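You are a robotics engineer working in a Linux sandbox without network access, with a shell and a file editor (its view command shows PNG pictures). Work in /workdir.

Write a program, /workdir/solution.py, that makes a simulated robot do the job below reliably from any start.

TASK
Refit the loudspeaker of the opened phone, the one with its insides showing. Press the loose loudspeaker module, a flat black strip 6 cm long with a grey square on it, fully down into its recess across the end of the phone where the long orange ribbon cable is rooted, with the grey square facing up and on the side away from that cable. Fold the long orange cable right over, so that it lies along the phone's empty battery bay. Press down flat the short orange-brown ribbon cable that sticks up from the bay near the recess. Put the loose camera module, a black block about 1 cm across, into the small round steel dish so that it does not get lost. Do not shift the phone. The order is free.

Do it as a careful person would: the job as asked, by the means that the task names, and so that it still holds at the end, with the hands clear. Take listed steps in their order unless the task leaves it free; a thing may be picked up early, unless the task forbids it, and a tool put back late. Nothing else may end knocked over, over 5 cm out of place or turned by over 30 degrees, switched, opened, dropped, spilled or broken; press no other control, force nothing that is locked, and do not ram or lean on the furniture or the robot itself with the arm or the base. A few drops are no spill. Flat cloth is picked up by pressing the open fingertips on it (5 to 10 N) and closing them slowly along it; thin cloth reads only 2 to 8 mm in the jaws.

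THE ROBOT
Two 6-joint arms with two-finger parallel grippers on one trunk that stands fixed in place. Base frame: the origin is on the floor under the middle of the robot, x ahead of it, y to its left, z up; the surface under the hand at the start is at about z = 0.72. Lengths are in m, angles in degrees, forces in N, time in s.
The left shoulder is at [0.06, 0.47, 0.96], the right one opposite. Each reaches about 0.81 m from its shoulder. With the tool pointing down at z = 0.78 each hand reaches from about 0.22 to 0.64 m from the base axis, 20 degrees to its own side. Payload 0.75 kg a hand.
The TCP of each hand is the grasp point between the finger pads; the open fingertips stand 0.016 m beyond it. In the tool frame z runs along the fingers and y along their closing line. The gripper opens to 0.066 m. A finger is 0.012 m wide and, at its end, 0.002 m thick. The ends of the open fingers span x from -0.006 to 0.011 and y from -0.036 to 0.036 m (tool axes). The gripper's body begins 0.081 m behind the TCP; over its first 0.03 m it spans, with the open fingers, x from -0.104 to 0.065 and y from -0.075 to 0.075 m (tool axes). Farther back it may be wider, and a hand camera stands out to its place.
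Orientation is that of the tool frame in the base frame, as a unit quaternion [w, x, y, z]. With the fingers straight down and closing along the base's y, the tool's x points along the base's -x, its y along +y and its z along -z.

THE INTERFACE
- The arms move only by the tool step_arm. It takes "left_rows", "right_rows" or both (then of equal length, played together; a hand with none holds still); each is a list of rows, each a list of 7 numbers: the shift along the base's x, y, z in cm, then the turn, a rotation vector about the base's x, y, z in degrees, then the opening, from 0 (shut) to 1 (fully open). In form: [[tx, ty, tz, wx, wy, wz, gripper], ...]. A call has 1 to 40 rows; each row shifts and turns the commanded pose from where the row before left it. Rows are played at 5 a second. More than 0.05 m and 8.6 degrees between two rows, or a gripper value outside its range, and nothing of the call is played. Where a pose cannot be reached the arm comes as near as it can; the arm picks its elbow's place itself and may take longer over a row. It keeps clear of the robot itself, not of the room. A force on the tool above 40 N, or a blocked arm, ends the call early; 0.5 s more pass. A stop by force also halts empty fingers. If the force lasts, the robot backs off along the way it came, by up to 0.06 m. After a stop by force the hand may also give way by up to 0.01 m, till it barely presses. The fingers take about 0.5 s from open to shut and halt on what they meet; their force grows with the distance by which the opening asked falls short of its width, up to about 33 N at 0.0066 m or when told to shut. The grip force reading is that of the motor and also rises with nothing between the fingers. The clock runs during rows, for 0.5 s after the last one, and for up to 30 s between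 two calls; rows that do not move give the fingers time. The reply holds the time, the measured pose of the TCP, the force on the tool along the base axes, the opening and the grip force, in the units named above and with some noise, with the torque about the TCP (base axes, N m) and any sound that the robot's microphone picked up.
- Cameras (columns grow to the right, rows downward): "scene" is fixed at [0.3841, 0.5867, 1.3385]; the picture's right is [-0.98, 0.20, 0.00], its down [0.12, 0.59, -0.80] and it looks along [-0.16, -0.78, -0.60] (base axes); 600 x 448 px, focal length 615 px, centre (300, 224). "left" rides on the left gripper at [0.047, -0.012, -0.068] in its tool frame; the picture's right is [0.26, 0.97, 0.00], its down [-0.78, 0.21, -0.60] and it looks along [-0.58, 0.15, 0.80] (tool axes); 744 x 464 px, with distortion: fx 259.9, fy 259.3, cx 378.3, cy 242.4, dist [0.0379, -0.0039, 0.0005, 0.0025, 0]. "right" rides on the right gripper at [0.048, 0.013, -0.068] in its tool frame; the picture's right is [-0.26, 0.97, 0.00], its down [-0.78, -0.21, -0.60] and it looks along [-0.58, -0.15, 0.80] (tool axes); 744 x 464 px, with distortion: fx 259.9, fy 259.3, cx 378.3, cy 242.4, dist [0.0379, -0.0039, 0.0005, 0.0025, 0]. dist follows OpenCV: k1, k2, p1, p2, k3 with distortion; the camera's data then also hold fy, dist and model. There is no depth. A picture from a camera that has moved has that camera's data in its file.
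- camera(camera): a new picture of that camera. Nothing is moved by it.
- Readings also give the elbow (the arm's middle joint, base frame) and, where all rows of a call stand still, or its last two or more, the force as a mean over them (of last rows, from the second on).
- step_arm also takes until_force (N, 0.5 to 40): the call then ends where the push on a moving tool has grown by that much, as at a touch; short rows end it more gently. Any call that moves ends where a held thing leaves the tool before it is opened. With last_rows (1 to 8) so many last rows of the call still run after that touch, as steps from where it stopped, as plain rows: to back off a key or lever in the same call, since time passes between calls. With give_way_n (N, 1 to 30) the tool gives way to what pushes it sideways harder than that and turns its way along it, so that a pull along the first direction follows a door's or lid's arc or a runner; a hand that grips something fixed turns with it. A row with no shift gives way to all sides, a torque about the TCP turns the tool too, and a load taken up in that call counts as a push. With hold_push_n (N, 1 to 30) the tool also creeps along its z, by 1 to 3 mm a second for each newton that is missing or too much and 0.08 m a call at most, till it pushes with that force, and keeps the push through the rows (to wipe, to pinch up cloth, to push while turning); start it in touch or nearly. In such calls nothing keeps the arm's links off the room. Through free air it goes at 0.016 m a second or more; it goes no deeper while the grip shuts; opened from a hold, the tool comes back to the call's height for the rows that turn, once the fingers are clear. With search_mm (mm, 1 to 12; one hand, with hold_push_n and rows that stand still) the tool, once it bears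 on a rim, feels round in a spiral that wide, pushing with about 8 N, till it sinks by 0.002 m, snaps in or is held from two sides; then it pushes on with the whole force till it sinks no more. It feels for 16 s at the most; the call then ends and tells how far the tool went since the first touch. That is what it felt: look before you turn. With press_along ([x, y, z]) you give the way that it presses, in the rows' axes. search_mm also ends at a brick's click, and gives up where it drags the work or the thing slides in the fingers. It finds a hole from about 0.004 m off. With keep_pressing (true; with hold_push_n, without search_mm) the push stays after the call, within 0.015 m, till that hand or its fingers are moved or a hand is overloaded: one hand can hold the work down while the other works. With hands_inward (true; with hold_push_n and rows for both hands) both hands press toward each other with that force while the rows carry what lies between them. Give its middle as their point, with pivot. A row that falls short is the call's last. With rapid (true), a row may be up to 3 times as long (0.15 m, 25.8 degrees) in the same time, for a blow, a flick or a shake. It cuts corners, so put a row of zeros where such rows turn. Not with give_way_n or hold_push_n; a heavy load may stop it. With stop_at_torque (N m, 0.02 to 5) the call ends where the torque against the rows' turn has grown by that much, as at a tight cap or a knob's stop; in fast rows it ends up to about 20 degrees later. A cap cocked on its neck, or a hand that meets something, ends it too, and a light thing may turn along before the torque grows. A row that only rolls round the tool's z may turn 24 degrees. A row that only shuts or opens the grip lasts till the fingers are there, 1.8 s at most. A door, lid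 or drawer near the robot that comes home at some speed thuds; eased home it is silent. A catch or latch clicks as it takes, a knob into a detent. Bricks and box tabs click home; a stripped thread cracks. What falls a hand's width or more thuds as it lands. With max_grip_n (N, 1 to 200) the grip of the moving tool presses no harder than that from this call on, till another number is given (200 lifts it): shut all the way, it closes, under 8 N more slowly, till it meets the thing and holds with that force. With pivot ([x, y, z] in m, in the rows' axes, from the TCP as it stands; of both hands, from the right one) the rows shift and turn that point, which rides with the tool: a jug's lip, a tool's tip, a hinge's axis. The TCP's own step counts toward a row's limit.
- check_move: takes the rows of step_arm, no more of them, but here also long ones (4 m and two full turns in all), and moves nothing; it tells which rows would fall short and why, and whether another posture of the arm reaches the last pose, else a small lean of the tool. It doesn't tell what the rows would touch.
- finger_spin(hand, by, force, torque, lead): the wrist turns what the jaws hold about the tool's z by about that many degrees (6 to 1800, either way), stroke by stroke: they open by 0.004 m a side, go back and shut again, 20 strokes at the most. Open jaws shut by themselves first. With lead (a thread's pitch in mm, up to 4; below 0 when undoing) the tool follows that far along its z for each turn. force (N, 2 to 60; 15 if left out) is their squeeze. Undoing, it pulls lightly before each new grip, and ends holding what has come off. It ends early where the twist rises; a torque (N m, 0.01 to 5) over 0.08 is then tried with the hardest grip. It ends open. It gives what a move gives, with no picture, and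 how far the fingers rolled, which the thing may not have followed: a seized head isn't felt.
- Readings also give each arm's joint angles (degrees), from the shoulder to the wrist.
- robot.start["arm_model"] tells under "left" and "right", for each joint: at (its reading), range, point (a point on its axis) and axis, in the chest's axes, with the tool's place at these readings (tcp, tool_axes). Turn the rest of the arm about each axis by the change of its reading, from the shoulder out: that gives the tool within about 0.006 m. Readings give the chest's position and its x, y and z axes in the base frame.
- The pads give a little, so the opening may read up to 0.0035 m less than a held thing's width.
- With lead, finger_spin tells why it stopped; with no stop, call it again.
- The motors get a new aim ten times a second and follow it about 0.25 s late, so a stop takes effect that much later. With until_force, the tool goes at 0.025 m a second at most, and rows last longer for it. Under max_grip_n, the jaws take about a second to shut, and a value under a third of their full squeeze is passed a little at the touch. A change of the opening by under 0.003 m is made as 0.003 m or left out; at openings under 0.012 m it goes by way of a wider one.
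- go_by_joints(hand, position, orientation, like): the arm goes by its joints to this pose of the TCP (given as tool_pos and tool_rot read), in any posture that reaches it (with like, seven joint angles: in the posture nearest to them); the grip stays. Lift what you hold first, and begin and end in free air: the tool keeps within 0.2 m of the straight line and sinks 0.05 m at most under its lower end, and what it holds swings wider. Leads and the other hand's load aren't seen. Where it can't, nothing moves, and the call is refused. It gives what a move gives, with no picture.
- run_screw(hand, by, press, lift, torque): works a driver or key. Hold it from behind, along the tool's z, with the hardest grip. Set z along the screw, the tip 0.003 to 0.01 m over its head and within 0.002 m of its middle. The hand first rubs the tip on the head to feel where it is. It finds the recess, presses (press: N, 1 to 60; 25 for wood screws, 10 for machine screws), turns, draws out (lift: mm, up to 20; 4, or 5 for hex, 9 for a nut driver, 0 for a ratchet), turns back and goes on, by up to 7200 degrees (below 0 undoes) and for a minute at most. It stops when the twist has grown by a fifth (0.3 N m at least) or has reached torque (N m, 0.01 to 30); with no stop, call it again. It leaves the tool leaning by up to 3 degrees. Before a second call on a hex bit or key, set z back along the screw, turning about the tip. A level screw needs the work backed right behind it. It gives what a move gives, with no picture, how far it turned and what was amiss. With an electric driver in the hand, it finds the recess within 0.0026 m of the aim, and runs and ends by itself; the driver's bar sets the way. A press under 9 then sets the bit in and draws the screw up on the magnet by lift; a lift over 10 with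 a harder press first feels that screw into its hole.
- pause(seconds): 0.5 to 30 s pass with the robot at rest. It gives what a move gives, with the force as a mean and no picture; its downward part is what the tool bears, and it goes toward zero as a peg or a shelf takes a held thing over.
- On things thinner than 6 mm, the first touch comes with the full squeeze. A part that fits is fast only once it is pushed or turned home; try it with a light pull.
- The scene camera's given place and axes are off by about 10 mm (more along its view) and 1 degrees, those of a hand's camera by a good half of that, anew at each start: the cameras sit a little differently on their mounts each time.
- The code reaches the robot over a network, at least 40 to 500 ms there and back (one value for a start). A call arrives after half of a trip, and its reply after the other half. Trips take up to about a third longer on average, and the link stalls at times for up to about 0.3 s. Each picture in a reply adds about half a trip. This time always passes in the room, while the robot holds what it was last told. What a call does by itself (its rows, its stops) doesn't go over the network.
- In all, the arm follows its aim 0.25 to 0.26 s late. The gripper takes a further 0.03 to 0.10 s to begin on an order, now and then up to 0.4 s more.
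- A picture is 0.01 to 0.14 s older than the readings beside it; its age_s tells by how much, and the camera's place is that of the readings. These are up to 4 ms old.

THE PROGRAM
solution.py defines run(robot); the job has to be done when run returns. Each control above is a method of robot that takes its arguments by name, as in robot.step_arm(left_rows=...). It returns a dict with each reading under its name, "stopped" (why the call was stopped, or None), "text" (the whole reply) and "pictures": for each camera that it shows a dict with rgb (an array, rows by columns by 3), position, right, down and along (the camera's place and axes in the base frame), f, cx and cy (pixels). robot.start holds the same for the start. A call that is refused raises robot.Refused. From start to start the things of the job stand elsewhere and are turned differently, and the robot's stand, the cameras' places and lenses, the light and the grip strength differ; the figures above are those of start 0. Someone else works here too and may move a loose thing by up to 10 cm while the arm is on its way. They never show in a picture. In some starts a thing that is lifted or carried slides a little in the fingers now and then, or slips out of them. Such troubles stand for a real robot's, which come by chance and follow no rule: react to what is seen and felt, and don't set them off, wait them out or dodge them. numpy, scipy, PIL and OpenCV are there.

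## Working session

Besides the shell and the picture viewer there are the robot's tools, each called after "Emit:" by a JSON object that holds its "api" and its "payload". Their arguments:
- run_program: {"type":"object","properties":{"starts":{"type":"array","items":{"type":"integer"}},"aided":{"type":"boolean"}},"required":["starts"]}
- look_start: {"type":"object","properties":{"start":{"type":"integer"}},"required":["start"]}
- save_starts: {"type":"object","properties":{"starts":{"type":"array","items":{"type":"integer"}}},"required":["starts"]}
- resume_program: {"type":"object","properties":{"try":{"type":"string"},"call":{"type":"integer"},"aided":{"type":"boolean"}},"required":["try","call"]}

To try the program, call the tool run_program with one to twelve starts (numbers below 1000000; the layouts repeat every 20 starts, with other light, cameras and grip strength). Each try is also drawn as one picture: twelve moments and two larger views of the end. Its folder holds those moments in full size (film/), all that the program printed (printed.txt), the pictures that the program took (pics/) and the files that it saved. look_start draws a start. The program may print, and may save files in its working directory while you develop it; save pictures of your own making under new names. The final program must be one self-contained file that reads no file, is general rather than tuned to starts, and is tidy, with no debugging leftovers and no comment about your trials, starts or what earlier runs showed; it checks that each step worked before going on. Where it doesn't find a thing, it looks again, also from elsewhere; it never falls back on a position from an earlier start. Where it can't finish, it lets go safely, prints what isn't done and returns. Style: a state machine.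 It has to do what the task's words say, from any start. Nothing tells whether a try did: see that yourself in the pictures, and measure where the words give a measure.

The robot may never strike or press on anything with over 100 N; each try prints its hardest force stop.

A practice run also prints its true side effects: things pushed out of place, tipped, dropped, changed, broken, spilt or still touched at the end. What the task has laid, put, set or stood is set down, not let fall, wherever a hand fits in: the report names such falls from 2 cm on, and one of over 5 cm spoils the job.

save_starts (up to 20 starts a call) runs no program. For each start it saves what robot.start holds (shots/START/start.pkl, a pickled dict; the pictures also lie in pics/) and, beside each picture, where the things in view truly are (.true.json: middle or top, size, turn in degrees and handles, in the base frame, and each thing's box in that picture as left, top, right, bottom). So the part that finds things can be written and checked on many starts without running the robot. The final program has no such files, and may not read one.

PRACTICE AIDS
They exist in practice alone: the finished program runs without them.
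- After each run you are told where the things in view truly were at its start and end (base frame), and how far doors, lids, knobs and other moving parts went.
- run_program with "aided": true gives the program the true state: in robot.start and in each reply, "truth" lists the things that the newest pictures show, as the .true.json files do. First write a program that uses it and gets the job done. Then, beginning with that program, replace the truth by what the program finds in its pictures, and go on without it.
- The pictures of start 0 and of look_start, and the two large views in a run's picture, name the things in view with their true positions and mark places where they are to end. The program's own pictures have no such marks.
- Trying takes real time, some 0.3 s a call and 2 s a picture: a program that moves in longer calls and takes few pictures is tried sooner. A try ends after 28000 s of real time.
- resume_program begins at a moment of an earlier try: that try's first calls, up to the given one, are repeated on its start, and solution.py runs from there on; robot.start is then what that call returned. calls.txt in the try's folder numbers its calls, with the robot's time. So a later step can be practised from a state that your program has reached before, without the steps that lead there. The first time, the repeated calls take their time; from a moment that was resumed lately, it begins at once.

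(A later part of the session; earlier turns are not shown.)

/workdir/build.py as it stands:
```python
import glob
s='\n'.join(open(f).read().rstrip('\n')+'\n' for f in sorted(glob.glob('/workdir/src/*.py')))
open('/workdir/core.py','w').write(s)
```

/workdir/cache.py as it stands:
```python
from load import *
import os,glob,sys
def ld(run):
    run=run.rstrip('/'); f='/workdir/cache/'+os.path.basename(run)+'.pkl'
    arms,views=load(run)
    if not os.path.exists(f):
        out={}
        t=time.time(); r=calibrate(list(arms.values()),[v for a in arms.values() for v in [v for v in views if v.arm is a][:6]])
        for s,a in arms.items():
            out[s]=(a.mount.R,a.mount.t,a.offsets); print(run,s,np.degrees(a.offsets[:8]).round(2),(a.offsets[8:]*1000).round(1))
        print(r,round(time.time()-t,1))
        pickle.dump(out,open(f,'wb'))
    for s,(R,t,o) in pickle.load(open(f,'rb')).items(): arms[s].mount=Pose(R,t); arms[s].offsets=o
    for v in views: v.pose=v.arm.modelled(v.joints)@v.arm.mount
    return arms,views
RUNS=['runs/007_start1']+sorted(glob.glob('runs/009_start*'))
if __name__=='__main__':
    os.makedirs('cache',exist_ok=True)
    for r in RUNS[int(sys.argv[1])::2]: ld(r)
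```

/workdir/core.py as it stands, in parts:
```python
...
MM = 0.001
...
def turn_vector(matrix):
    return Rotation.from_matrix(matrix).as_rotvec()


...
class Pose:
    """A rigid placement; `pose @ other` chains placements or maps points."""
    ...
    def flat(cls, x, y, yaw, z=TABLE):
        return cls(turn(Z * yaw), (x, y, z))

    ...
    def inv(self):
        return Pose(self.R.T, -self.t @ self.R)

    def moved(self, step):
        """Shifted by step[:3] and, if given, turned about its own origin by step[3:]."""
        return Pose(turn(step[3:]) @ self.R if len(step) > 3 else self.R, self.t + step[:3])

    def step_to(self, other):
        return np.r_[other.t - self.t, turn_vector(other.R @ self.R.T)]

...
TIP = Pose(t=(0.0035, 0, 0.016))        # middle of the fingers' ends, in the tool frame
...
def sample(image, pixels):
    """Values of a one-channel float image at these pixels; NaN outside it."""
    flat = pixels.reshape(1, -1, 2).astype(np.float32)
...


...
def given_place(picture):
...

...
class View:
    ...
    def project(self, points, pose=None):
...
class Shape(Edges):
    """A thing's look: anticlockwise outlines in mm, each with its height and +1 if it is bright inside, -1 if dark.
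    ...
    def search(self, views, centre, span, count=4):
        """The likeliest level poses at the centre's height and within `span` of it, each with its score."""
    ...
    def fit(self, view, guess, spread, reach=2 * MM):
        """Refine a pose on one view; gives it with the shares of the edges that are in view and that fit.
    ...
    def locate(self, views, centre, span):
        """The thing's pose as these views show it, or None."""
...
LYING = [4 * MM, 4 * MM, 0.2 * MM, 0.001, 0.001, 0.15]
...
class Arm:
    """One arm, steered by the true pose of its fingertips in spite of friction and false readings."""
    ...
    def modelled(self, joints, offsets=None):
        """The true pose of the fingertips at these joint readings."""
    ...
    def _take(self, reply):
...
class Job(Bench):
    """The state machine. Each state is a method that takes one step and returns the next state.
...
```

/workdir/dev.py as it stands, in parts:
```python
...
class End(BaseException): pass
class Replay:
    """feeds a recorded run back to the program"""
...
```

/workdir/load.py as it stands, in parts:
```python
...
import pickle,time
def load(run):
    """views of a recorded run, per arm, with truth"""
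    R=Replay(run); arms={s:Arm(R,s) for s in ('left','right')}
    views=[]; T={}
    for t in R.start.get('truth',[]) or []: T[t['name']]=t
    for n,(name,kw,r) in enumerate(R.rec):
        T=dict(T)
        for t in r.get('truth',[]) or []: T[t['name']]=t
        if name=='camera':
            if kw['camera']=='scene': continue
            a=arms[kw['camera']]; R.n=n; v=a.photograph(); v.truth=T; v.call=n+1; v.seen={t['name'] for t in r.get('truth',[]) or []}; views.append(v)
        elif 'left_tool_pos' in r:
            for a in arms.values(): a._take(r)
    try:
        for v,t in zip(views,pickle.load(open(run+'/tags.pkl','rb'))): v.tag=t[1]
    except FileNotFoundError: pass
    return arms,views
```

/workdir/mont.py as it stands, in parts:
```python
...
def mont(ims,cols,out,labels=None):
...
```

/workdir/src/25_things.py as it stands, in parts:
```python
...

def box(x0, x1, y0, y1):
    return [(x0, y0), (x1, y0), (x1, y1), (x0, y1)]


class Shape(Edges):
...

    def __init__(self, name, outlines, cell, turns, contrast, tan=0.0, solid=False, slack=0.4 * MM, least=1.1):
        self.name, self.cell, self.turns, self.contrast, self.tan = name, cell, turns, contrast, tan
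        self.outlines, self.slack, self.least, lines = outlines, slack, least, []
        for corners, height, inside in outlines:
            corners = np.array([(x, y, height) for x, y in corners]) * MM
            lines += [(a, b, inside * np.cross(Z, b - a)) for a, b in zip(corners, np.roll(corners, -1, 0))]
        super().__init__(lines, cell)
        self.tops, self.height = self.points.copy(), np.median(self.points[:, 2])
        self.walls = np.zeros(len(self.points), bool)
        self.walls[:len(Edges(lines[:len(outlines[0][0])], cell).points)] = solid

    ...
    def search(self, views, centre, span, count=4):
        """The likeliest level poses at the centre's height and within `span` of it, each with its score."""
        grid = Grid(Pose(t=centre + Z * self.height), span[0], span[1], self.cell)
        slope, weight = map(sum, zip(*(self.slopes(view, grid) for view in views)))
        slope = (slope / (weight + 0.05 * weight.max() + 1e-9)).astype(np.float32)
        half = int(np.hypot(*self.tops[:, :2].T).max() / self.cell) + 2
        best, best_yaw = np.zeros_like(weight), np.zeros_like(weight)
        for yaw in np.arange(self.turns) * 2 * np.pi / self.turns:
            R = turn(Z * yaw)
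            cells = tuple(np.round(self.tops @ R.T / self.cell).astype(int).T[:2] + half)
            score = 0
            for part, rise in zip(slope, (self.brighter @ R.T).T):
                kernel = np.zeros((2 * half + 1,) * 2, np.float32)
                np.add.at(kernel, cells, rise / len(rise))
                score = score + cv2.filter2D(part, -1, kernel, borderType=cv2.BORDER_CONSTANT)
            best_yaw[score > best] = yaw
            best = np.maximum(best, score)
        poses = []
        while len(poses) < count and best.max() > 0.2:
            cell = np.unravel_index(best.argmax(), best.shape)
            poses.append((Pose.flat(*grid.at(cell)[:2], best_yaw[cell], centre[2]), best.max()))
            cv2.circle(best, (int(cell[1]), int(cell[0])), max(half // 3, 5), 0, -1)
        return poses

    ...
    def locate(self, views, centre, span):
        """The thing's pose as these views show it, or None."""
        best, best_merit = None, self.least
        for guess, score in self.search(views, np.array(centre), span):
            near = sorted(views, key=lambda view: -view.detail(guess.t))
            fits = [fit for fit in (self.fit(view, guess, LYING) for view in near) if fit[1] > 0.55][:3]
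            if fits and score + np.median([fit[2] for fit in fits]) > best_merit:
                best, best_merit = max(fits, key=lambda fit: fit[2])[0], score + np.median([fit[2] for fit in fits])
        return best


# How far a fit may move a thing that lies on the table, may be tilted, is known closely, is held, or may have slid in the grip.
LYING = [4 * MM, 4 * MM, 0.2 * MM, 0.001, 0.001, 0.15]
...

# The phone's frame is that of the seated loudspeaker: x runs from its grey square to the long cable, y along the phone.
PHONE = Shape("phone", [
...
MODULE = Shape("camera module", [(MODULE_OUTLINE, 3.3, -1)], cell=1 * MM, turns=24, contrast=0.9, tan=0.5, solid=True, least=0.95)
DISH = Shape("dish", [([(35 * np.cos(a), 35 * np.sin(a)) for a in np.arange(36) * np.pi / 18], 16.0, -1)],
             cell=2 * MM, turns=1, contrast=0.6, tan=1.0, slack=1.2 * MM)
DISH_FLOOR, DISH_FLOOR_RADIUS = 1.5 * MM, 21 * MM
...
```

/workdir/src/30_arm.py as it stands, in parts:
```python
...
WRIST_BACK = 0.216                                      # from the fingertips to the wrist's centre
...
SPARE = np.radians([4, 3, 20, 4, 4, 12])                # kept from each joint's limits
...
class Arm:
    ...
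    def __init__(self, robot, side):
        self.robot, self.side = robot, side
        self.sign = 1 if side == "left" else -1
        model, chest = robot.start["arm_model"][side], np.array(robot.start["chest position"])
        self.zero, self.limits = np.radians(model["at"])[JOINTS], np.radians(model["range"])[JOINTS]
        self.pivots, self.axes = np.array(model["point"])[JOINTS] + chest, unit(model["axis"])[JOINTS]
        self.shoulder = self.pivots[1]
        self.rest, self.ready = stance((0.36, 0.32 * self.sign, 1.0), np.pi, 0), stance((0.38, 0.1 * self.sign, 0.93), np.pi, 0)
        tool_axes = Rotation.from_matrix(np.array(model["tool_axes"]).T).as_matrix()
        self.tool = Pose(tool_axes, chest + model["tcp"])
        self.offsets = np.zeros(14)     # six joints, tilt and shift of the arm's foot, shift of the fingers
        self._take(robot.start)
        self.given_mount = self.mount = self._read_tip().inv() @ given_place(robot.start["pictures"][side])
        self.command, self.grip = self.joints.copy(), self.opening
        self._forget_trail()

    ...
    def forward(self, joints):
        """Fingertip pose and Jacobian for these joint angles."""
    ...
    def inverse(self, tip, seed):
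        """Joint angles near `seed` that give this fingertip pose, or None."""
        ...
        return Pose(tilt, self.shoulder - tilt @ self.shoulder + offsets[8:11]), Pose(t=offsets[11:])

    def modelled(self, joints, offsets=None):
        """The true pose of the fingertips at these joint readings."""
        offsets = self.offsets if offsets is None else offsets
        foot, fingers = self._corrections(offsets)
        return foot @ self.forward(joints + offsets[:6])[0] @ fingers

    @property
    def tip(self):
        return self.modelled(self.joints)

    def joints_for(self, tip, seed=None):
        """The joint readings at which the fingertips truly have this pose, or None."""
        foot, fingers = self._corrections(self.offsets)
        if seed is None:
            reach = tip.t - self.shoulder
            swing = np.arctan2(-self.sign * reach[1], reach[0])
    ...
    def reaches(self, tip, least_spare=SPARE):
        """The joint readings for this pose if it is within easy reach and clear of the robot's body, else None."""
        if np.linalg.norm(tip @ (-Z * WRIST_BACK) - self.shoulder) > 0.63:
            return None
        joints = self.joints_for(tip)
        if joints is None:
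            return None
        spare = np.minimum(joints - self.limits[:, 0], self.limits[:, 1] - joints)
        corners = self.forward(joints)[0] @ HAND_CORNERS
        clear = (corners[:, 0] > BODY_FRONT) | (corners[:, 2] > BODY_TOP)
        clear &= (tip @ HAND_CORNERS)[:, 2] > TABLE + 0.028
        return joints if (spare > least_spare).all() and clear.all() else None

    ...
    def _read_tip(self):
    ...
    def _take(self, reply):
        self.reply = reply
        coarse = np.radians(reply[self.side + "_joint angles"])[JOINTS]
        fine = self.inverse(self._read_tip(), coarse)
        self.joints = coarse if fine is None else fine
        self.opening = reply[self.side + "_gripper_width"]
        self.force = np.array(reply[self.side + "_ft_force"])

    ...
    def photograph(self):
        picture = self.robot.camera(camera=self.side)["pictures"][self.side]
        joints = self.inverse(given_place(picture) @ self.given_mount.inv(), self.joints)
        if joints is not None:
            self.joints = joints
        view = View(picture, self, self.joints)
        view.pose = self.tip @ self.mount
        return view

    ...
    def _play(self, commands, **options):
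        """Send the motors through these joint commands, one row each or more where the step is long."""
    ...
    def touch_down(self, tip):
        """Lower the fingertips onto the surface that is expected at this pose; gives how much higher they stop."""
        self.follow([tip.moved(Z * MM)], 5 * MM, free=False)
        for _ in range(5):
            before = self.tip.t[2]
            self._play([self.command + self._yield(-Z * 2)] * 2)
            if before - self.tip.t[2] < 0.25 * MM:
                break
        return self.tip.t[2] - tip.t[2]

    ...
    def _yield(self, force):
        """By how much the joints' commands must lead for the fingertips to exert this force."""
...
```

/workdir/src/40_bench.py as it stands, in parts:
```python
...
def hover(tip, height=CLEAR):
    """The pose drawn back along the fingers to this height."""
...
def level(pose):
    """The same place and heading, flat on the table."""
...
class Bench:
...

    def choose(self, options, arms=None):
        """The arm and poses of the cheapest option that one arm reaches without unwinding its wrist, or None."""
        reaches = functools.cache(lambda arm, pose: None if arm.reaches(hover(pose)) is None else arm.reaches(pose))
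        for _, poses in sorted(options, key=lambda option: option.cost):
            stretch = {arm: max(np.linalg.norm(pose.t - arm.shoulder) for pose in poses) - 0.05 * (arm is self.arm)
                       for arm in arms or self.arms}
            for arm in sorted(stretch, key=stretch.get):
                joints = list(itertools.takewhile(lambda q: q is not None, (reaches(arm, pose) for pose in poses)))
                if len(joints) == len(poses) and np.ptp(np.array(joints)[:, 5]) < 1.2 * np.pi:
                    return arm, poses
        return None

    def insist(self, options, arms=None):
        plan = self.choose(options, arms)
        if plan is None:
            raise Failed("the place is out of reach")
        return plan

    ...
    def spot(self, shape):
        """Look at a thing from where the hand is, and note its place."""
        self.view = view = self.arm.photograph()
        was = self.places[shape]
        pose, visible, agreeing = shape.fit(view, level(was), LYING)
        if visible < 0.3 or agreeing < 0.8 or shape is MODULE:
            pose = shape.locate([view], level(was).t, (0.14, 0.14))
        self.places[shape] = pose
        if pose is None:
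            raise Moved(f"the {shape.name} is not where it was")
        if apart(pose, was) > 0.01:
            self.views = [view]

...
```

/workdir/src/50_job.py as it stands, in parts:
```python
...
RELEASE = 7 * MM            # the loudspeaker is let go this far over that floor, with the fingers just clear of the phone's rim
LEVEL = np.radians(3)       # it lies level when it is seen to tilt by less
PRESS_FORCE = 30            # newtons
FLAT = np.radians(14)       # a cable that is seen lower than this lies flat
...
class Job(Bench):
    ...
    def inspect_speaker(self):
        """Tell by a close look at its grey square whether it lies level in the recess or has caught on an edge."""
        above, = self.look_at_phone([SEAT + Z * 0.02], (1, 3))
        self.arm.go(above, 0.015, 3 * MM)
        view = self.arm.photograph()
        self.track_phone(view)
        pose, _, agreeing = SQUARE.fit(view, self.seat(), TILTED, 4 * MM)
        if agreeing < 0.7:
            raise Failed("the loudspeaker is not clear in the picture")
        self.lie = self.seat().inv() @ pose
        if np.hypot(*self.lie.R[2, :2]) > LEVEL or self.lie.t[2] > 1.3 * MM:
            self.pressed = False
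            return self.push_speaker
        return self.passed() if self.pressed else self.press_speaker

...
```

```bash
cd /workdir && cat > t33.py <<'E'
from cache import *
import core
for run,a,b in [('runs/022_start51',134,200),('runs/022_start50',230,280),('runs/022_start40',120,170)]:
    arms,views=ld(run); R=Replay(run); out=[]
    for n,(name,kw,r) in enumerate(R.rec):
        if name=='camera':
            arm=arms[kw['camera']]; t0=arm.tip; v=[v for v in views if v.call==n+1][0]
            if a<=n+1<=b: d=t0.step_to(arm.modelled(v.joints)); out.append((n+1,(d[:3]*1e3).round(2).tolist(),np.degrees(d[3:]).round(2).tolist()))
        elif 'left_tool_pos' in r:
            for x in arms.values(): x._take(r)
    print(run); [print('  ',o) for o in out[:7]]
p=R.start['pictures']['left']; print({k:v for k,v in p.items() if k!='rgb'})
E
python3 t33.py | grep -v "left \[\|right \["
```

```text
(no output)
```

```bash
cd /workdir && python3 t33.py 2>&1 | tail -30; free -g | head -2
```

```text
               total        used        free      shared  buff/cache   available
Mem:               3           0           3           0           0           3
```

```bash
cd /workdir && python3 - <<'E'
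def sub(p,a,b):
    s=open(p).read(); assert a in s,(p,a); open(p,'w').write(s.replace(a,b))
sub('load.py','def load(run):','def load(run,calls=None):')
sub('load.py',"            if kw['camera']=='scene': continue\n","            if kw['camera']=='scene' or (calls is not None and n+1 not in calls and n>=30): continue\n")
sub('cache.py','def ld(run):','def ld(run,calls=None):')
sub('cache.py','load(run)','load(run,calls)')
sub('t33.py','ld(run)','ld(run,range(a,b+1))')
sub('t33.py',"            arm=arms[kw['camera']]; t0","            if not a<=n+1<=b: continue\n            arm=arms[kw['camera']]; t0")
E
python3 t33.py 2>&1 | grep -v "^runs.*left \[\|^runs.*right \["; du -sh runs
```

```text
runs/022_start51
   (134, [-0.77, -0.35, -0.68], [-0.14, -0.15, -0.0])
   (140, [-0.64, -0.27, -0.28], [-0.17, -0.09, -0.05])
   (152, [-1.04, 0.16, -0.07], [0.04, -0.13, -0.06])
   (154, [-0.96, 0.13, -0.08], [0.02, -0.17, -0.04])
   (168, [-0.92, 0.5, -0.09], [-0.04, -0.04, -0.02])
   (176, [-1.07, 0.4, 0.21], [0.02, -0.14, -0.08])
   (178, [-1.02, 0.24, 0.21], [-0.0, -0.16, 0.01])
None 15.8
runs/022_start50
   (233, [-1.25, 0.58, -0.12], [-0.01, 0.09, -0.03])
   (244, [-1.11, 0.36, -0.09], [-0.04, 0.2, 0.02])
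   (259, [-0.97, 0.64, -0.16], [-0.09, 0.1, -0.02])
   (261, [-1.07, 0.52, -0.06], [-0.1, 0.1, -0.03])
   (263, [-0.98, 0.61, -0.06], [-0.11, 0.1, -0.06])
None 15.2
runs/022_start40
   (121, [0.1, 0.81, 0.04], [0.02, 0.02, 0.05])
   (123, [0.26, 0.43, -0.27], [-0.05, -0.1, 0.08])
   (127, [0.29, 0.37, -0.16], [0.02, 0.0, 0.07])
   (136, [0.32, 0.42, -0.13], [-0.02, -0.11, 0.06])
   (148, [0.34, 0.59, -0.51], [-0.02, -0.1, -0.0])
   (150, [0.31, 0.71, -0.42], [-0.01, -0.09, 0.07])
   (152, [0.29, 0.61, -0.42], [-0.01, -0.08, 0.07])
{'position': array([0.3379, 0.1515, 1.0518]), 'right': array([-0.2523,  0.9675,  0.0123]), 'down': array([0.7814, 0.1963, 0.5923]), 'along': array([ 0.5707,  0.159 , -0.8056]), 'f': 259.9, 'cx': 378.3, 'cy': 242.4, 'fy': 259.3, 'dist': array([ 0.0379, -0.0039,  0.0005,  0.0025,  0.    ]), 'model': 'radial', 'age_s': 0.044}
3.2G	runs
```

```bash
cd /workdir && cat > t34.py <<'E'
from load import *
import glob
for run in ['runs/022_start40','runs/022_start44','runs/022_start48','runs/021_start33']:
    R=Replay(run); arms={s:Arm(R,s) for s in ('left','right')}; ms={s:[] for s in arms}
    for n,(name,kw,r) in enumerate(R.rec):
        if name=='camera':
            a=arms[kw['camera']]; m=a._read_tip().inv()@given_place(r['pictures'][a.side]); ms[a.side].append(a.given_mount.step_to(m))
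        else:
            for x in arms.values(): x._take(r)
    for s,a in arms.items():
        m=np.array(ms[s])*[1e3,1e3,1e3,57.3,57.3,57.3]
        print(run[5:],s,'start',((TIP@a.given_mount).t*1e3).round(2),np.degrees(turn_vector(a.given_mount.R)).round(2),'median d',np.median(m,0).round(2),'sd',m.std(0).round(2),'first6',m[:6].mean(0)[:3].round(2))
print(R.start['left_tool_pos'],R.start['left_tool_rot'],R.rec[5][2].get('left_tool_pos'))
E
python3 t34.py
```

```text
022_start40 left start [ 47.12 -12.51 -68.15] [-31.15 -23.98  72.54] median d [ 0.4   0.07  0.25  0.01 -0.02 -0.07] sd [0.26 0.18 0.24 0.06 0.05 0.04] first6 [ 0.56 -0.09  0.18]
022_start40 right start [ 48.28  12.99 -67.09] [-25.56 -33.46 100.85] median d [-1.22 -0.72 -0.37 -0.11 -0.02 -0.02] sd [0.7  0.48 0.24 0.06 0.04 0.06] first6 [-1.27 -0.53 -0.44]
022_start44 left start [ 47.64 -12.36 -67.82] [-31.11 -23.95  72.48] median d [-0.1  -0.24 -0.07 -0.01 -0.04 -0.07] sd [0.17 0.25 0.18 0.06 0.05 0.05] first6 [-0.11 -0.31 -0.1 ]
022_start44 right start [ 48.2   12.09 -67.26] [-25.72 -33.41 100.81] median d [-1.2   0.73 -0.28 -0.01  0.05 -0.01] sd [0.53 0.36 0.25 0.06 0.03 0.04] first6 [-1.07  0.82 -0.18]
022_start48 left start [ 47.92 -12.49 -68.09] [-31.14 -23.9   72.46] median d [-0.32 -0.1   0.2   0.04 -0.07  0.01] sd [0.24 0.23 0.24 0.05 0.06 0.05] first6 [-0.3   0.02  0.11]
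022_start48 right start [ 46.88  12.38 -67.47] [-25.51 -33.36 100.85] median d [ 0.76  0.5   0.1  -0.03 -0.1  -0.09] sd [0.33 0.46 0.12 0.06 0.05 0.02] first6 [0.73 0.4  0.08]
021_start33 left start [ 47.52 -12.85 -67.93] [-31.26 -23.9   72.44] median d [ 0.02  0.27 -0.01  0.14 -0.01  0.02] sd [0.2  0.21 0.17 0.07 0.06 0.05] first6 [ 0.1   0.25 -0.02]
021_start33 right start [ 47.18  12.79 -67.6 ] [-25.54 -33.3  100.83] median d [ 0.67 -0.5   0.29  0.01 -0.14 -0.  ] sd [0.51 0.43 0.44 0.06 0.05 0.05] first6 [ 0.41 -0.46  0.18]
[0.3235, 0.1437, 0.9977] [-0.004, 0.001, 1.0, 0.004] [0.4008, 0.0964, 0.9054]
```

```bash
cd /workdir && cat > t34.py <<'E'
from load import *
import glob
for run in ['runs/022_start40','runs/022_start44','runs/022_start48','runs/021_start33','runs/022_start46','runs/021_start38']:
    R=Replay(run); arms={s:Arm(R,s) for s in ('left','right')}; ms={s:[] for s in arms}
    for n,(name,kw,r) in enumerate(R.rec):
        if name=='camera':
            a=arms[kw['camera']]; t=a._read_tip()@TIP.inv(); ms[a.side].append((t.R,given_place(r['pictures'][a.side]).t-t.t))
        else:
            for x in arms.values(): x._take(r)
    for s,a in arms.items():
        m=np.array([47.5,-12.5*a.sign,-67.5])*1e-3
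        d=np.array([t-Rm@m for Rm,t in ms[s]])*1e3
        t=a.given_mount; a._take(R.start); t0=a._read_tip()@TIP.inv()
        d0=(given_place(R.start['pictures'][s]).t-t0@m)*1e3
        A=np.concatenate([np.c_[Rm,np.eye(3)] for Rm,_ in ms[s]]); x=np.linalg.lstsq(A,np.concatenate([t for _,t in ms[s]]),rcond=1e-2)[0]
        print(run[5:],s,len(d),'base d',np.median(d,0).round(2),'sd',d.std(0).round(2),'start',d0.round(2),'fit',(x*1e3).round(2))
E
python3 t34.py
```

```text
022_start40 left 39 base d [0.18 0.06 0.39] sd [0.18 0.18 0.23] start [ 0.38 -0.02  0.65] fit [ 47.57 -12.6  -67.88   0.26   0.03   0.03]
022_start40 right 18 base d [-0.72  0.35 -0.09] sd [0.24 0.2  0.19] start [-0.78  0.49 -0.41] fit [ 47.68  12.58 -68.46  -0.65   0.37  -1.06]
022_start44 left 45 base d [0.01 0.21 0.37] sd [0.17 0.18 0.18] start [-0.14  0.14  0.32] fit [ 47.52 -12.61 -67.74   0.01   0.23   0.13]
022_start44 right 6 base d [-0.62 -0.58 -0.29] sd [0.16 0.29 0.13] start [-0.71 -0.41 -0.23] fit [ 47.4   12.66 -67.82  -0.45  -0.43  -0.53]
022_start48 left 47 base d [-0.2  -0.01  0.43] sd [0.21 0.19 0.24] start [-0.42  0.01  0.6 ] fit [ 47.58 -12.57 -67.68  -0.18  -0.07   0.24]
022_start48 right 6 base d [ 0.44 -0.49 -0.1 ] sd [0.14 0.21 0.09] start [ 0.62 -0.12 -0.03] fit [ 47.51  12.69 -68.1    0.55  -0.32  -0.63]
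021_start33 left 30 base d [-0.04 -0.22  0.44] sd [0.17 0.15 0.17] start [-0.02 -0.35  0.42] fit [ 47.63 -12.58 -68.16   0.06  -0.22  -0.23]
021_start33 right 21 base d [ 0.48  0.41 -0.11] sd [0.2  0.19 0.44] start [0.32 0.29 0.09] fit [ 47.56  12.64 -68.03   0.51   0.48  -0.72]
022_start46 left 36 base d [-0.36  0.16  0.18] sd [0.33 0.29 0.21] start [-0.52 -0.09 -0.  ] fit [ 47.82 -12.67 -67.21  -0.25  -0.05   0.42]
022_start46 right 30 base d [ 0.6  -0.59 -0.11] sd [0.18 0.16 0.15] start [ 0.45 -0.22 -0.32] fit [ 47.61  12.6  -67.94   0.59  -0.53  -0.58]
021_start38 left 39 base d [0.07 0.24 0.41] sd [0.22 0.21 0.16] start [0.06 0.04 0.42] fit [ 47.58 -12.65 -67.88   0.06   0.15   0.03]
021_start38 right 31 base d [-0.84 -0.52 -0.1 ] sd [0.2  0.24 0.18] start [-1.01 -0.28 -0.16] fit [ 47.45  12.54 -67.67  -0.75  -0.39  -0.29]
```

```bash
cd /workdir && sed -n '/== pick_module/,/== recover/p' runs/022_start47/log.txt | head -22 | cut -c1-130; echo ...; grep -B12 -A3 "drop_module: the right arm" runs/022_start47/log.txt | cut -c1-130; echo; sed -n '/== pick_module/,/== drop_module/p' runs/022_start50/log.txt | grep -v "dish\|dark" | cut -c1-130; grep -B4 -A8 "dish is not where" runs/022_start41/log.txt | cut -c1-130
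```

```text
[94] == pick_module t=229
[94]   plan ('right', [(118, 20), (120, 20)])
[98]   locate camera module 1 (array([415.2,  27. , 720. ]), np.float64(121.0))
[98]   spot camera module [415.2  27.  720. ] 120.8
[102]   locate camera module 1 (array([415.3,  27. , 720. ]), np.float64(120.0))
[102]   spot camera module [415.3  27.  720. ] 119.9
[109]   touch [-0.8 -0.9 -0. ] [-14.7 -15.5   9.9]
   [call 110 truth] mod=(0.415, 0.02, 0.722, 119.0, 0)
   [call 111 truth] mod=(0.415, 0.018, 0.744, 119.0, 0)
[111]   picked 7.0
[111] == drop_module t=265
[111]   plan None
drop_module: the place is out of reach
[111] == recover t=265
[138] == pick_module t=331
[138]   plan ('right', [(115, 20), (120, 20)])
[141]   locate camera module 1 (array([416.6,  28.5, 720. ]), np.float64(120.0))
[141]   spot camera module [416.6  28.5 720. ] 119.6
[151]   locate camera module 1 (array([416.6,  28.8, 719.9]), np.float64(120.0))
[151]   spot camera module [416.6  28.8 719.9] 119.7
[157]   touch [ 0.2  0.9 -0.2] [ -8.2 -10.4   9.6]
   [call 158 truth] mod=(0.418, 0.022, 0.722, 119.0, 0)
...
[321]   spot camera module [420.3  31.3 719.9] 119.0
[329]   touch [-0.9 -0.5  0.1] [ -9.9 -14.2   9. ]
   [call 330 truth] mod=(0.421, 0.026, 0.722, 117.0, 1)
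   [call 331 truth] mod=(0.422, 0.025, 0.743, 118.0, 0)
[331]   picked 6.8
[331] == drop_module t=784
[331]   plan ('right', [(29, 10), (0, 10)])
   [call 332 truth] mod=(0.525, -0.126, 0.751, 89.0, 0)
[333]   spot dish [ 527.4 -117.4  719.4] 9.8
   [call 334 truth] mod=(0.526, -0.127, 0.742, 89.0, 0)
   [call 335 step_arm] stopped in row 5 (right hand): the held thing left the tool; the commanded pose is now the measured one ['s
   [call 335 truth] mod=(0.519, -0.132, 0.726, 104.0, 0)
drop_module: the right arm did not get there: stopped in row 5 (right hand): the held thing left the tool; the commanded pose is n
[335] == recover t=794
   [call 337 truth] mod=(0.518, -0.132, 0.726, 104.0, 0)
[339] == check_module t=237

[79] == pick_module t=162
[79]   plan ('right', [(-99, -40), (-90, -40)])
[81]   locate camera module 1 (array([459.6,  76. , 720. ]), np.float64(-9.0))
[81]   spot camera module [459.6  76.  720. ] -9.5
[85]   locate camera module 1 None
pick_module: the camera module is not where it was
[85] == check_module t=174
[85]   plan ('right', [(0, 5)])
[90]   plan ('right', [(180, 0)])
[103]   locate camera module 3 (array([460.6,  75.5, 720. ]), np.float64(-7.0))
[103] == pick_module t=218
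[103]   plan ('right', [(-97, -40), (-90, -40)])
[105]   locate camera module 1 (array([459.4,  75.6, 720. ]), np.float64(-9.0))
[105]   spot camera module [459.4  75.6 720. ] -9.4
[107]   locate camera module 1 None
pick_module: the camera module is not where it was
[107] == check_module t=228
[107]   plan ('right', [(0, 5)])
[112]   plan ('right', [(180, 0)])
[125]   locate camera module 3 (array([460.8,  75.6, 720. ]), np.float64(-6.0))
[125] == pick_module t=274
[125]   plan None
[131]   locate camera module 3 (array([460.7,  75.3, 720. ]), np.float64(-10.0))
[131]   plan ('left', [(-10, 30), (-10, 30)])
[136]   locate camera module 1 (array([461.3,  75.4, 720. ]), np.float64(-9.0))
[136]   spot camera module [461.3  75.4 720. ] -9.3
[139]   locate camera module 1 (array([461.9,  75.8, 720.1]), np.float64(-9.0))
[139]   spot camera module [461.9  75.8 720.1] -8.8
[150]   touch [-0.1  0.9 -0.7] [-3.9  6.9 10.1]
   [call 151 truth] mod=(0.463, 0.078, 0.722, -9.0, 0)
   [call 152 truth] mod=(0.463, 0.079, 0.741, -9.0, 0)
[152]   picked 7.0
   [call 153 truth] mod=(0.462, -0.038, 0.74, -11.0, 0)
   [call 154 truth] mod=(0.463, -0.038, 0.732, -10.0, 0)
   [call 155 truth] mod=(0.463, -0.04, 0.724, -11.0, 0)
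   [call 156 truth] mod=(0.463, -0.039, 0.722, -10.0, 0)
[157]   released
[157] == check_module t=341
[157]   plan ('right', [(0, 5)])
[164]   plan ('right', [(180, 0)])
[177]   locate camera module 3 (array([460.2, -40.2, 720. ]), np.float64(-13.0))
[177] == pick_module t=397
[177]   plan ('right', [(-13, 5), (0, 5)])
[179]   locate camera module 1 (array([460.1, -40.1, 720. ]), np.float64(-13.0))
[179]   spot camera module [460.1 -40.1 720. ] -12.6
[182]   locate camera module 1 (array([459.7, -40.4, 719.9]), np.float64(-12.0))
[182]   spot camera module [459.7 -40.4 719.9] -12.3
[192]   touch [-0.7 -0.2  0.7] [12.2 14.   8.4]
   [call 193 truth] mod=(0.463, -0.039, 0.722, -13.0, 0)
   [call 194 truth] mod=(0.461, -0.041, 0.737, -13.0, 1)
[194]   picked 7.0
[194] == drop_module t=421
   [call 368 step_arm] None ['stops so far: 3, the hardest at 40 N']
   [call 369 step_arm] None ['stops so far: 3, the hardest at 40 N']
   [call 370 step_arm] None ['stops so far: 3, the hardest at 40 N']
[371]   locate dish 1 None
check_module: the dish is not where it was
[371] == check_module t=735
   [call 372 step_arm] None ['stops so far: 3, the hardest at 40 N']
   [call 373 step_arm] None ['stops so far: 3, the hardest at 40 N']
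   [call 375 step_arm] None ['stops so far: 3, the hardest at 40 N']
   [call 377 step_arm] None ['stops so far: 3, the hardest at 40 N']
[378]   locate dish 3 (array([546.2, -18.7, 720.2]), np.float64(-19.0))
[378]   plan ('right', [(60, 25)])
   [call 379 step_arm] None ['stops so far: 3, the hardest at 40 N']
```

```bash
cd /workdir && cat > t35.py <<'E'
from cache import *
from mont import mont
ims=[]
def show(v,p,shape=None,pose=None,size=240):
    px=v.project(p); im=v.rgb[...,::-1].astype(np.uint8).copy()
    im=cv2.resize(im,None,fx=2,fy=2)
    if shape is not None:
        for q in v.project(pose@shape.points): cv2.circle(im,tuple(np.round(q*2+.5).astype(int)),1,(0,0,255),-1)
    return cv2.getRectSubPix(im,(size*2,size*2),tuple(map(float,px*2)))
arms,views=ld('runs/022_start50',[81,85,107]); g=Pose.flat(.4596,.076,np.radians(-9))
for v in views[-2:]:
    f=MODULE.fit(v,g,LYING); print(v.call,f[0].t,np.degrees(f[0].yaw),f[1:],[(p.t.round(4),round(s,2)) for p,s in MODULE.search([v],g.t,(.14,.14))]); ims.append(show(v,g.t,MODULE,f[0]))
arms,views=ld('runs/022_start41',[371]); g=Pose.flat(.5462,-.0187,0); v=views[-1]
f=DISH.fit(v,g,LYING); print(f[0].t,f[1:],[(p.t.round(4),round(s,2)) for p,s in DISH.search([v],g.t,(.14,.14))]); ims.append(show(v,g.t,DISH,f[0]))
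mont(ims,3,'v/m.png')
E
python3 t35.py | grep -v "^runs"
```

```text
85 [0.45972949 0.07663007 0.71985375] -8.683557973188998 (np.float64(1.0), np.float64(0.8292682926829268)) [(array([0.5066, 0.001 , 0.72  ]), np.float64(0.36)), (array([0.4566, 0.007 , 0.72  ]), np.float64(0.33)), (array([0.4996, 0.006 , 0.72  ]), np.float64(0.32)), (array([ 0.5056, -0.004 ,  0.72  ]), np.float64(0.3))]
107 [0.45952997 0.07651124 0.71988935] -9.286274505630109 (np.float64(1.0), np.float64(0.8048780487804879)) [(array([ 0.5066, -0.004 ,  0.72  ]), np.float64(0.38)), (array([0.5066, 0.002 , 0.72  ]), np.float64(0.35)), (array([0.4556, 0.007 , 0.72  ]), np.float64(0.34)), (array([0.4996, 0.006 , 0.72  ]), np.float64(0.32))]
None 14.4
[ 0.54624091 -0.01862477  0.7201013 ] (np.float64(1.0), np.float64(0.6481481481481481)) [(array([ 0.5462, -0.0187,  0.72  ]), np.float64(0.85)), (array([ 0.4242, -0.1207,  0.72  ]), np.float64(0.35)), (array([ 0.5342, -0.0207,  0.72  ]), np.float64(0.32)), (array([ 0.4082, -0.1047,  0.72  ]), np.float64(0.28))]
```

View /workdir/v/m.png

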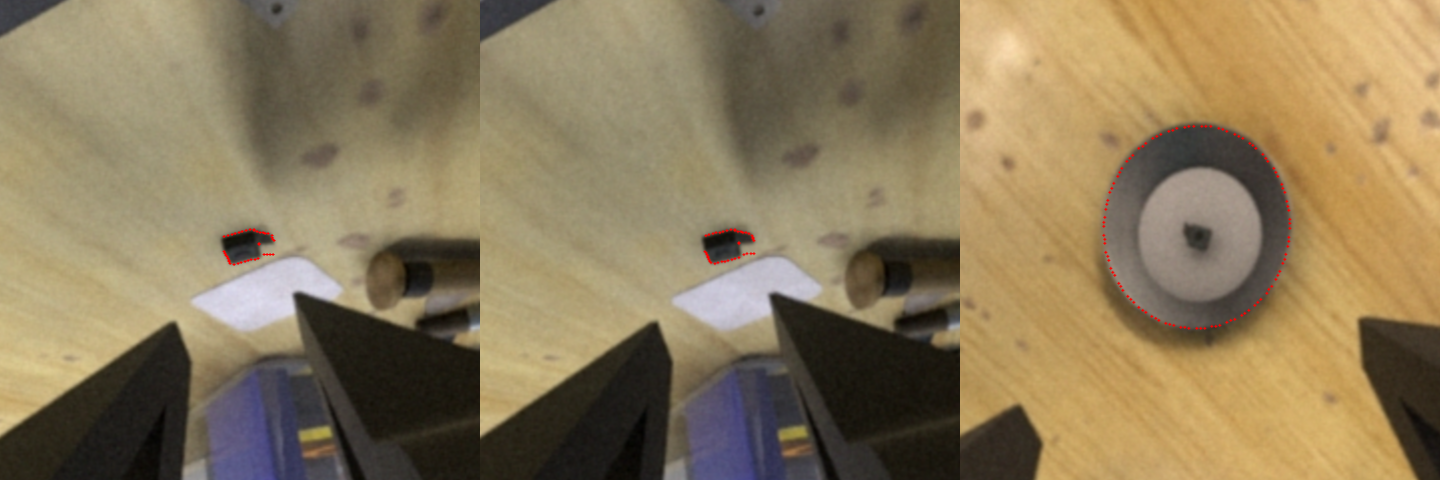

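```bash
cd /workdir && grep -n "dish" runs/022_start41/log.txt | cut -c1-150 | head -20; sed -n '/^\[36[0-9]\]/p' runs/022_start41/log.txt | cut -c1-150
```

```text
2:   [call 1 truth] spk=(0.487, 0.05, 0.722, -90.0, 0) seat=(0.342, -0.028, 0.722, -92.0, None) root=60.0 short=52.0 mod=(0.427, 0.03, 0.722, -126.0, 
6:[29]   locate dish 12 (array([545.9, -17.2, 720. ]), np.float64(8.0))
63:[96]   locate dish 1 (array([544.7, -15.1, 720.8]), np.float64(-1.0))
64:[96]   spot dish [544.7 -15.1 720.8] -1.3
73:[106]   locate dish 1 (array([546.1, -18.1, 720.2]), np.float64(6.0))
74:[106]   spot dish [546.1 -18.1 720.2] 5.9
75:[108]   spot dish [546.3 -18.1 721.8] 6.0
321:[371]   locate dish 1 None
322:check_module: the dish is not where it was
328:[378]   locate dish 3 (array([546.2, -18.7, 720.2]), np.float64(-19.0))
332:[381]   locate dish 1 (array([546.3, -18.9, 722.2]), np.float64(-5.0))
333:[381]   spot dish [546.3 -18.9 722.2] -4.6
335:[383]   spot dish [546.3 -18.7 721.9] -4.8
357:[396]   locate dish 1 (array([546.5, -18.8, 721.2]), np.float64(5.0))
358:[396]   spot dish [546.5 -18.8 721.2] 4.8
360:[398]   spot dish [546.4 -18.5 721.9] 4.5
[361]   spot phone [342.1 -26.4 719.6] -1.8
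[361]   plan ('left', [(-2, 5)])
[363]   angle long cable 0.0 0.87
[363] == check_short_cable t=713
[363]   plan ('left', [(-2, 5)])
[365]   spot phone [342.  -26.1 719.6] -1.8
[365]   plan ('left', [(-2, 5)])
[367]   angle short cable 4.0 0.67
[367] == check_module t=718
[367]   plan ('right', [(60, 25)])
```

```bash
cd /workdir && cat > t36.py <<'E'
from cache import *
arms,views=ld('runs/022_start41',[371]); v=views[-1]
for c in [(.5463,-.0181,.72),(.5462,-.0187,.72),(.5455,-.0181,.72)]:
    for g,s in DISH.search([v],np.array(c),(.14,.14))[:1]:
        f=DISH.fit(v,g,LYING); print(g.t,round(s,2),f[0].t,f[1:])
    print(DISH.locate([v],c,(.14,.14)))
g=Pose.flat(.5462,-.0187,0)
ang=np.arange(36)*np.pi/18
for r in (28,31,33,35,37,39,42):
    p=v.project(g@np.c_[np.cos(ang)*r*MM,np.sin(ang)*r*MM,np.full(36,.016)]); print(r,(sample(v.tan,p)*10).round().astype(int)[::2])
E
python3 t36.py
```

```text
[ 0.5463 -0.0201  0.72  ] 0.83 [ 0.54625813 -0.01860491  0.72010506] (np.float64(1.0), np.float64(0.7037037037037037))
<core.Pose object at 0x7f46dd04ddf0>
[ 0.5462 -0.0187  0.72  ] 0.85 [ 0.54624091 -0.01862477  0.7201013 ] (np.float64(1.0), np.float64(0.6481481481481481))
<core.Pose object at 0x7f46dd04deb0>
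[ 0.5455 -0.0181  0.72  ] 0.85 [ 0.54627795 -0.01904153  0.72235102] (np.float64(1.0), np.float64(0.8333333333333334))
<core.Pose object at 0x7f46dd04e2d0>
28 [1 1 0 0 1 1 2 2 2 2 2 2 1 1 1 1 1 1]
31 [1 1 1 0 1 1 2 2 2 2 2 2 1 1 1 1 1 1]
33 [1 1 0 0 1 1 2 2 2 2 2 1 1 1 1 2 1 1]
35 [3 3 2 2 3 3 4 4 3 3 3 2 2 2 3 4 3 3]
37 [8 9 9 8 7 7 7 7 5 5 5 4 4 5 7 7 7 8]
39 [10 10 10  9  9  9  9  8  6  6  6  5  5  7  8  8  9  9]
42 [10 10 10 10  9  9  9  9  8  7  6  8  8  9  9  9 10 10]
```

```bash
cd /workdir && cat > t37.py <<'E'
from load import *
import core
R=Replay('runs/022_start41'); J=Job(R)
f=Shape.locate
def loc(s,views,c,span):
    r=f(s,views,c,span)
    if R.n==371:
        v=views[0]; print('centre',c,r,v.pose.t,v.arm.side,v.opening)
        for g,sc in s.search(views,np.array(c),span): print(g.t,sc,s.fit(v,g,LYING)[1:])
        raise End()
    return r
Shape.locate=loc
try: J.run()
except End as e: print('end',e,R.n)
E
time python3 t37.py 2>&1 | tail -8 | cut -c1-200
```

```text
press_speaker: the left arm did not get there: stopped in row 4 (left hand): the force on the tool passed its limit at 40 N (the readings are from after the stop); the commanded pose is now the measur
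press_speaker: the left arm did not get there: stopped in row 3 (left hand): the force on the tool passed its limit at 40 N (the readings are from after the stop); the commanded pose is now the measur
centre [ 0.54629715 -0.01810103  0.72      ] None [ 0.53777922 -0.06702158  0.94275358] right 0.0659
[ 0.54629715 -0.02010103  0.72      ] 0.83041912317276 (np.float64(1.0), np.float64(0.26851851851851855))
[ 0.42429715 -0.12010103  0.72      ] 0.3577776551246643 (np.float64(1.0), np.float64(0.4074074074074074))
[ 0.53429715 -0.02210103  0.72      ] 0.32213321328163147 (np.float64(1.0), np.float64(0.37962962962962965))
[ 0.40629715 -0.10610103  0.72      ] 0.277823805809021 (np.float64(1.0), np.float64(0.32407407407407407))
end  371
real	0m28.973s
user	0m28.424s
sys	0m2.412s
```

```bash
cd /workdir && python3 - <<'E'
def sub(p,a,b):
    s=open(p).read(); assert a in s,(p,a); open(p,'w').write(s.replace(a,b))
p='src/30_arm.py'
sub(p,'''        self._take(robot.start)
''','''        self.gaps, self.gap = [], np.zeros(6)
        self._take(robot.start)
''')
sub(p,'''        fine = self.inverse(self._read_tip(), coarse)
''','''        tip = self._read_tip()
        fine = self.inverse(tip.moved(self.gap[:3] + tip.R @ self.gap[3:]), coarse)
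''')
sub(p,'''        joints = self.inverse(given_place(picture) @ self.given_mount.inv(), self.joints)
        if joints is not None:
            self.joints = joints
''','''        tip = given_place(picture) @ self.given_mount.inv()
        self._learn_gap(tip)
        joints = self.inverse(tip, self.joints)
        if joints is not None:
            self.joints = joints
''')
sub(p,'''    @property
    def holding(self):''','''    def _learn_gap(self, tip):
        """The readings miss the pose that comes with a picture by a fixed shift in base axes and one in tool axes."""
        self.gaps.append(np.c_[np.eye(3), tip.R, np.clip(tip.t - self._read_tip().t, -3 * MM, 3 * MM)])
        rows = np.vstack(self.gaps + [0.2 * np.eye(6, 7)])
        self.gap = np.linalg.lstsq(rows[:, :6], rows[:, 6], rcond=None)[0]

    @property
    def holding(self):''')
sub(p,'''        for _ in range(5):
            missing = force - self.force[2]
            if missing < 3:
                return
            self._play([self.command + self._yield(-Z * min(missing, 14))] * 4)
''','''        for _ in range(6):
            missing = min(force - self.force[2], 35 - np.linalg.norm(self.force))
            if missing < 3:
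                return
            self._play([self.command + self._yield(-Z * min(missing / 2, 8))] * 4)
''')
p='src/25_things.py'
sub(p,"slope / (weight + 0.05 * weight.max() + 1e-9)","slope / (weight + 0.05 * min(weight.max(), 4) + 1e-9)")
sub(p,"solid=False, slack=0.4 * MM, least=1.1):","solid=False, slack=0.4 * MM, least=1.1,\n                 lying=LYING):")
sub(p,"self.outlines, self.slack, self.least, lines = outlines, slack, least, []","self.outlines, self.slack, self.least, self.lying, lines = outlines, slack, least, lying, []")
sub(p,"self.fit(view, guess, LYING) for view in near","self.fit(view, guess, self.lying) for view in near")
s=open(p).read(); a=s.index('# How far a fit may move'); b=s.index("# The phone's frame is")
blk=s[a:b]; s=s[:a]+s[b:]; s=s.replace('def box(x0',blk+'\ndef box(x0'); open(p,'w').write(s)
sub(p,"tan=1.0, slack=1.2 * MM)","tan=1.0, slack=1.2 * MM, lying=LYING[:5] + [0.001])")
p='src/40_bench.py'
sub(p,'''        pose, visible, agreeing = shape.fit(view, level(was), LYING)
        if visible < 0.3 or agreeing < 0.8 or shape is MODULE:
            pose = shape.locate([view], level(was).t, (0.14, 0.14))
''','''        pose, visible, agreeing = shape.fit(view, level(was), shape.lying)
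        if visible < 0.3 or agreeing < 0.75:
            pose = shape.locate([view], level(was).t, (0.14, 0.14))
        elif shape is MODULE:   # so small that a fit may hold on to part of it
            pose = shape.locate([view], pose.t, (0.006, 0.006)) or pose
''')
sub(p,'''    def choose(self, options, arms=None):
''','''    def choose(self, options, arms=None, spare=SPARE):
''')
sub(p,"None if arm.reaches(hover(pose)) is None else arm.reaches(pose))","None if arm.reaches(hover(pose), spare) is None else arm.reaches(pose, spare))")
sub(p,'''    def insist(self, options, arms=None):
        plan = self.choose(options, arms)
''','''    def insist(self, options, arms=None):
        """As `choose`, but if need be close to the joints' limits."""
        options = list(options)
        plan = self.choose(options, arms) or self.choose(options, arms, SPARE / 5)
''')
sub('src/30_arm.py',"if np.linalg.norm(tip @ (-Z * WRIST_BACK) - self.shoulder) > 0.63:","if np.linalg.norm(tip @ (-Z * WRIST_BACK) - self.shoulder) > 0.65:")
p='src/50_job.py'
sub(p,"self.lie.t[2] > 1.3 * MM","self.lie.t[2] > 3 * MM")
sub(p,"LEVEL = np.radians(3) ","LEVEL = np.radians(2.5)")
sub(p,"PRESS_FORCE = 30","PRESS_FORCE = 28")
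E
python3 build.py; cat > t38.py <<'E'
from cache import *
arms,views=ld('runs/022_start44',[])
a=arms['left']
for e in (10,15,20,25,30,40):
    q=np.radians([40,30,e,0,60,0]); print(e,np.linalg.norm(a.forward(q)[0]@(-Z*WRIST_BACK)-a.shoulder).round(4))
E
python3 t38.py | tail -6
```

```text
10 0.6026
15 0.6023
20 0.6008
25 0.5981
30 0.5943
40 0.5834
```

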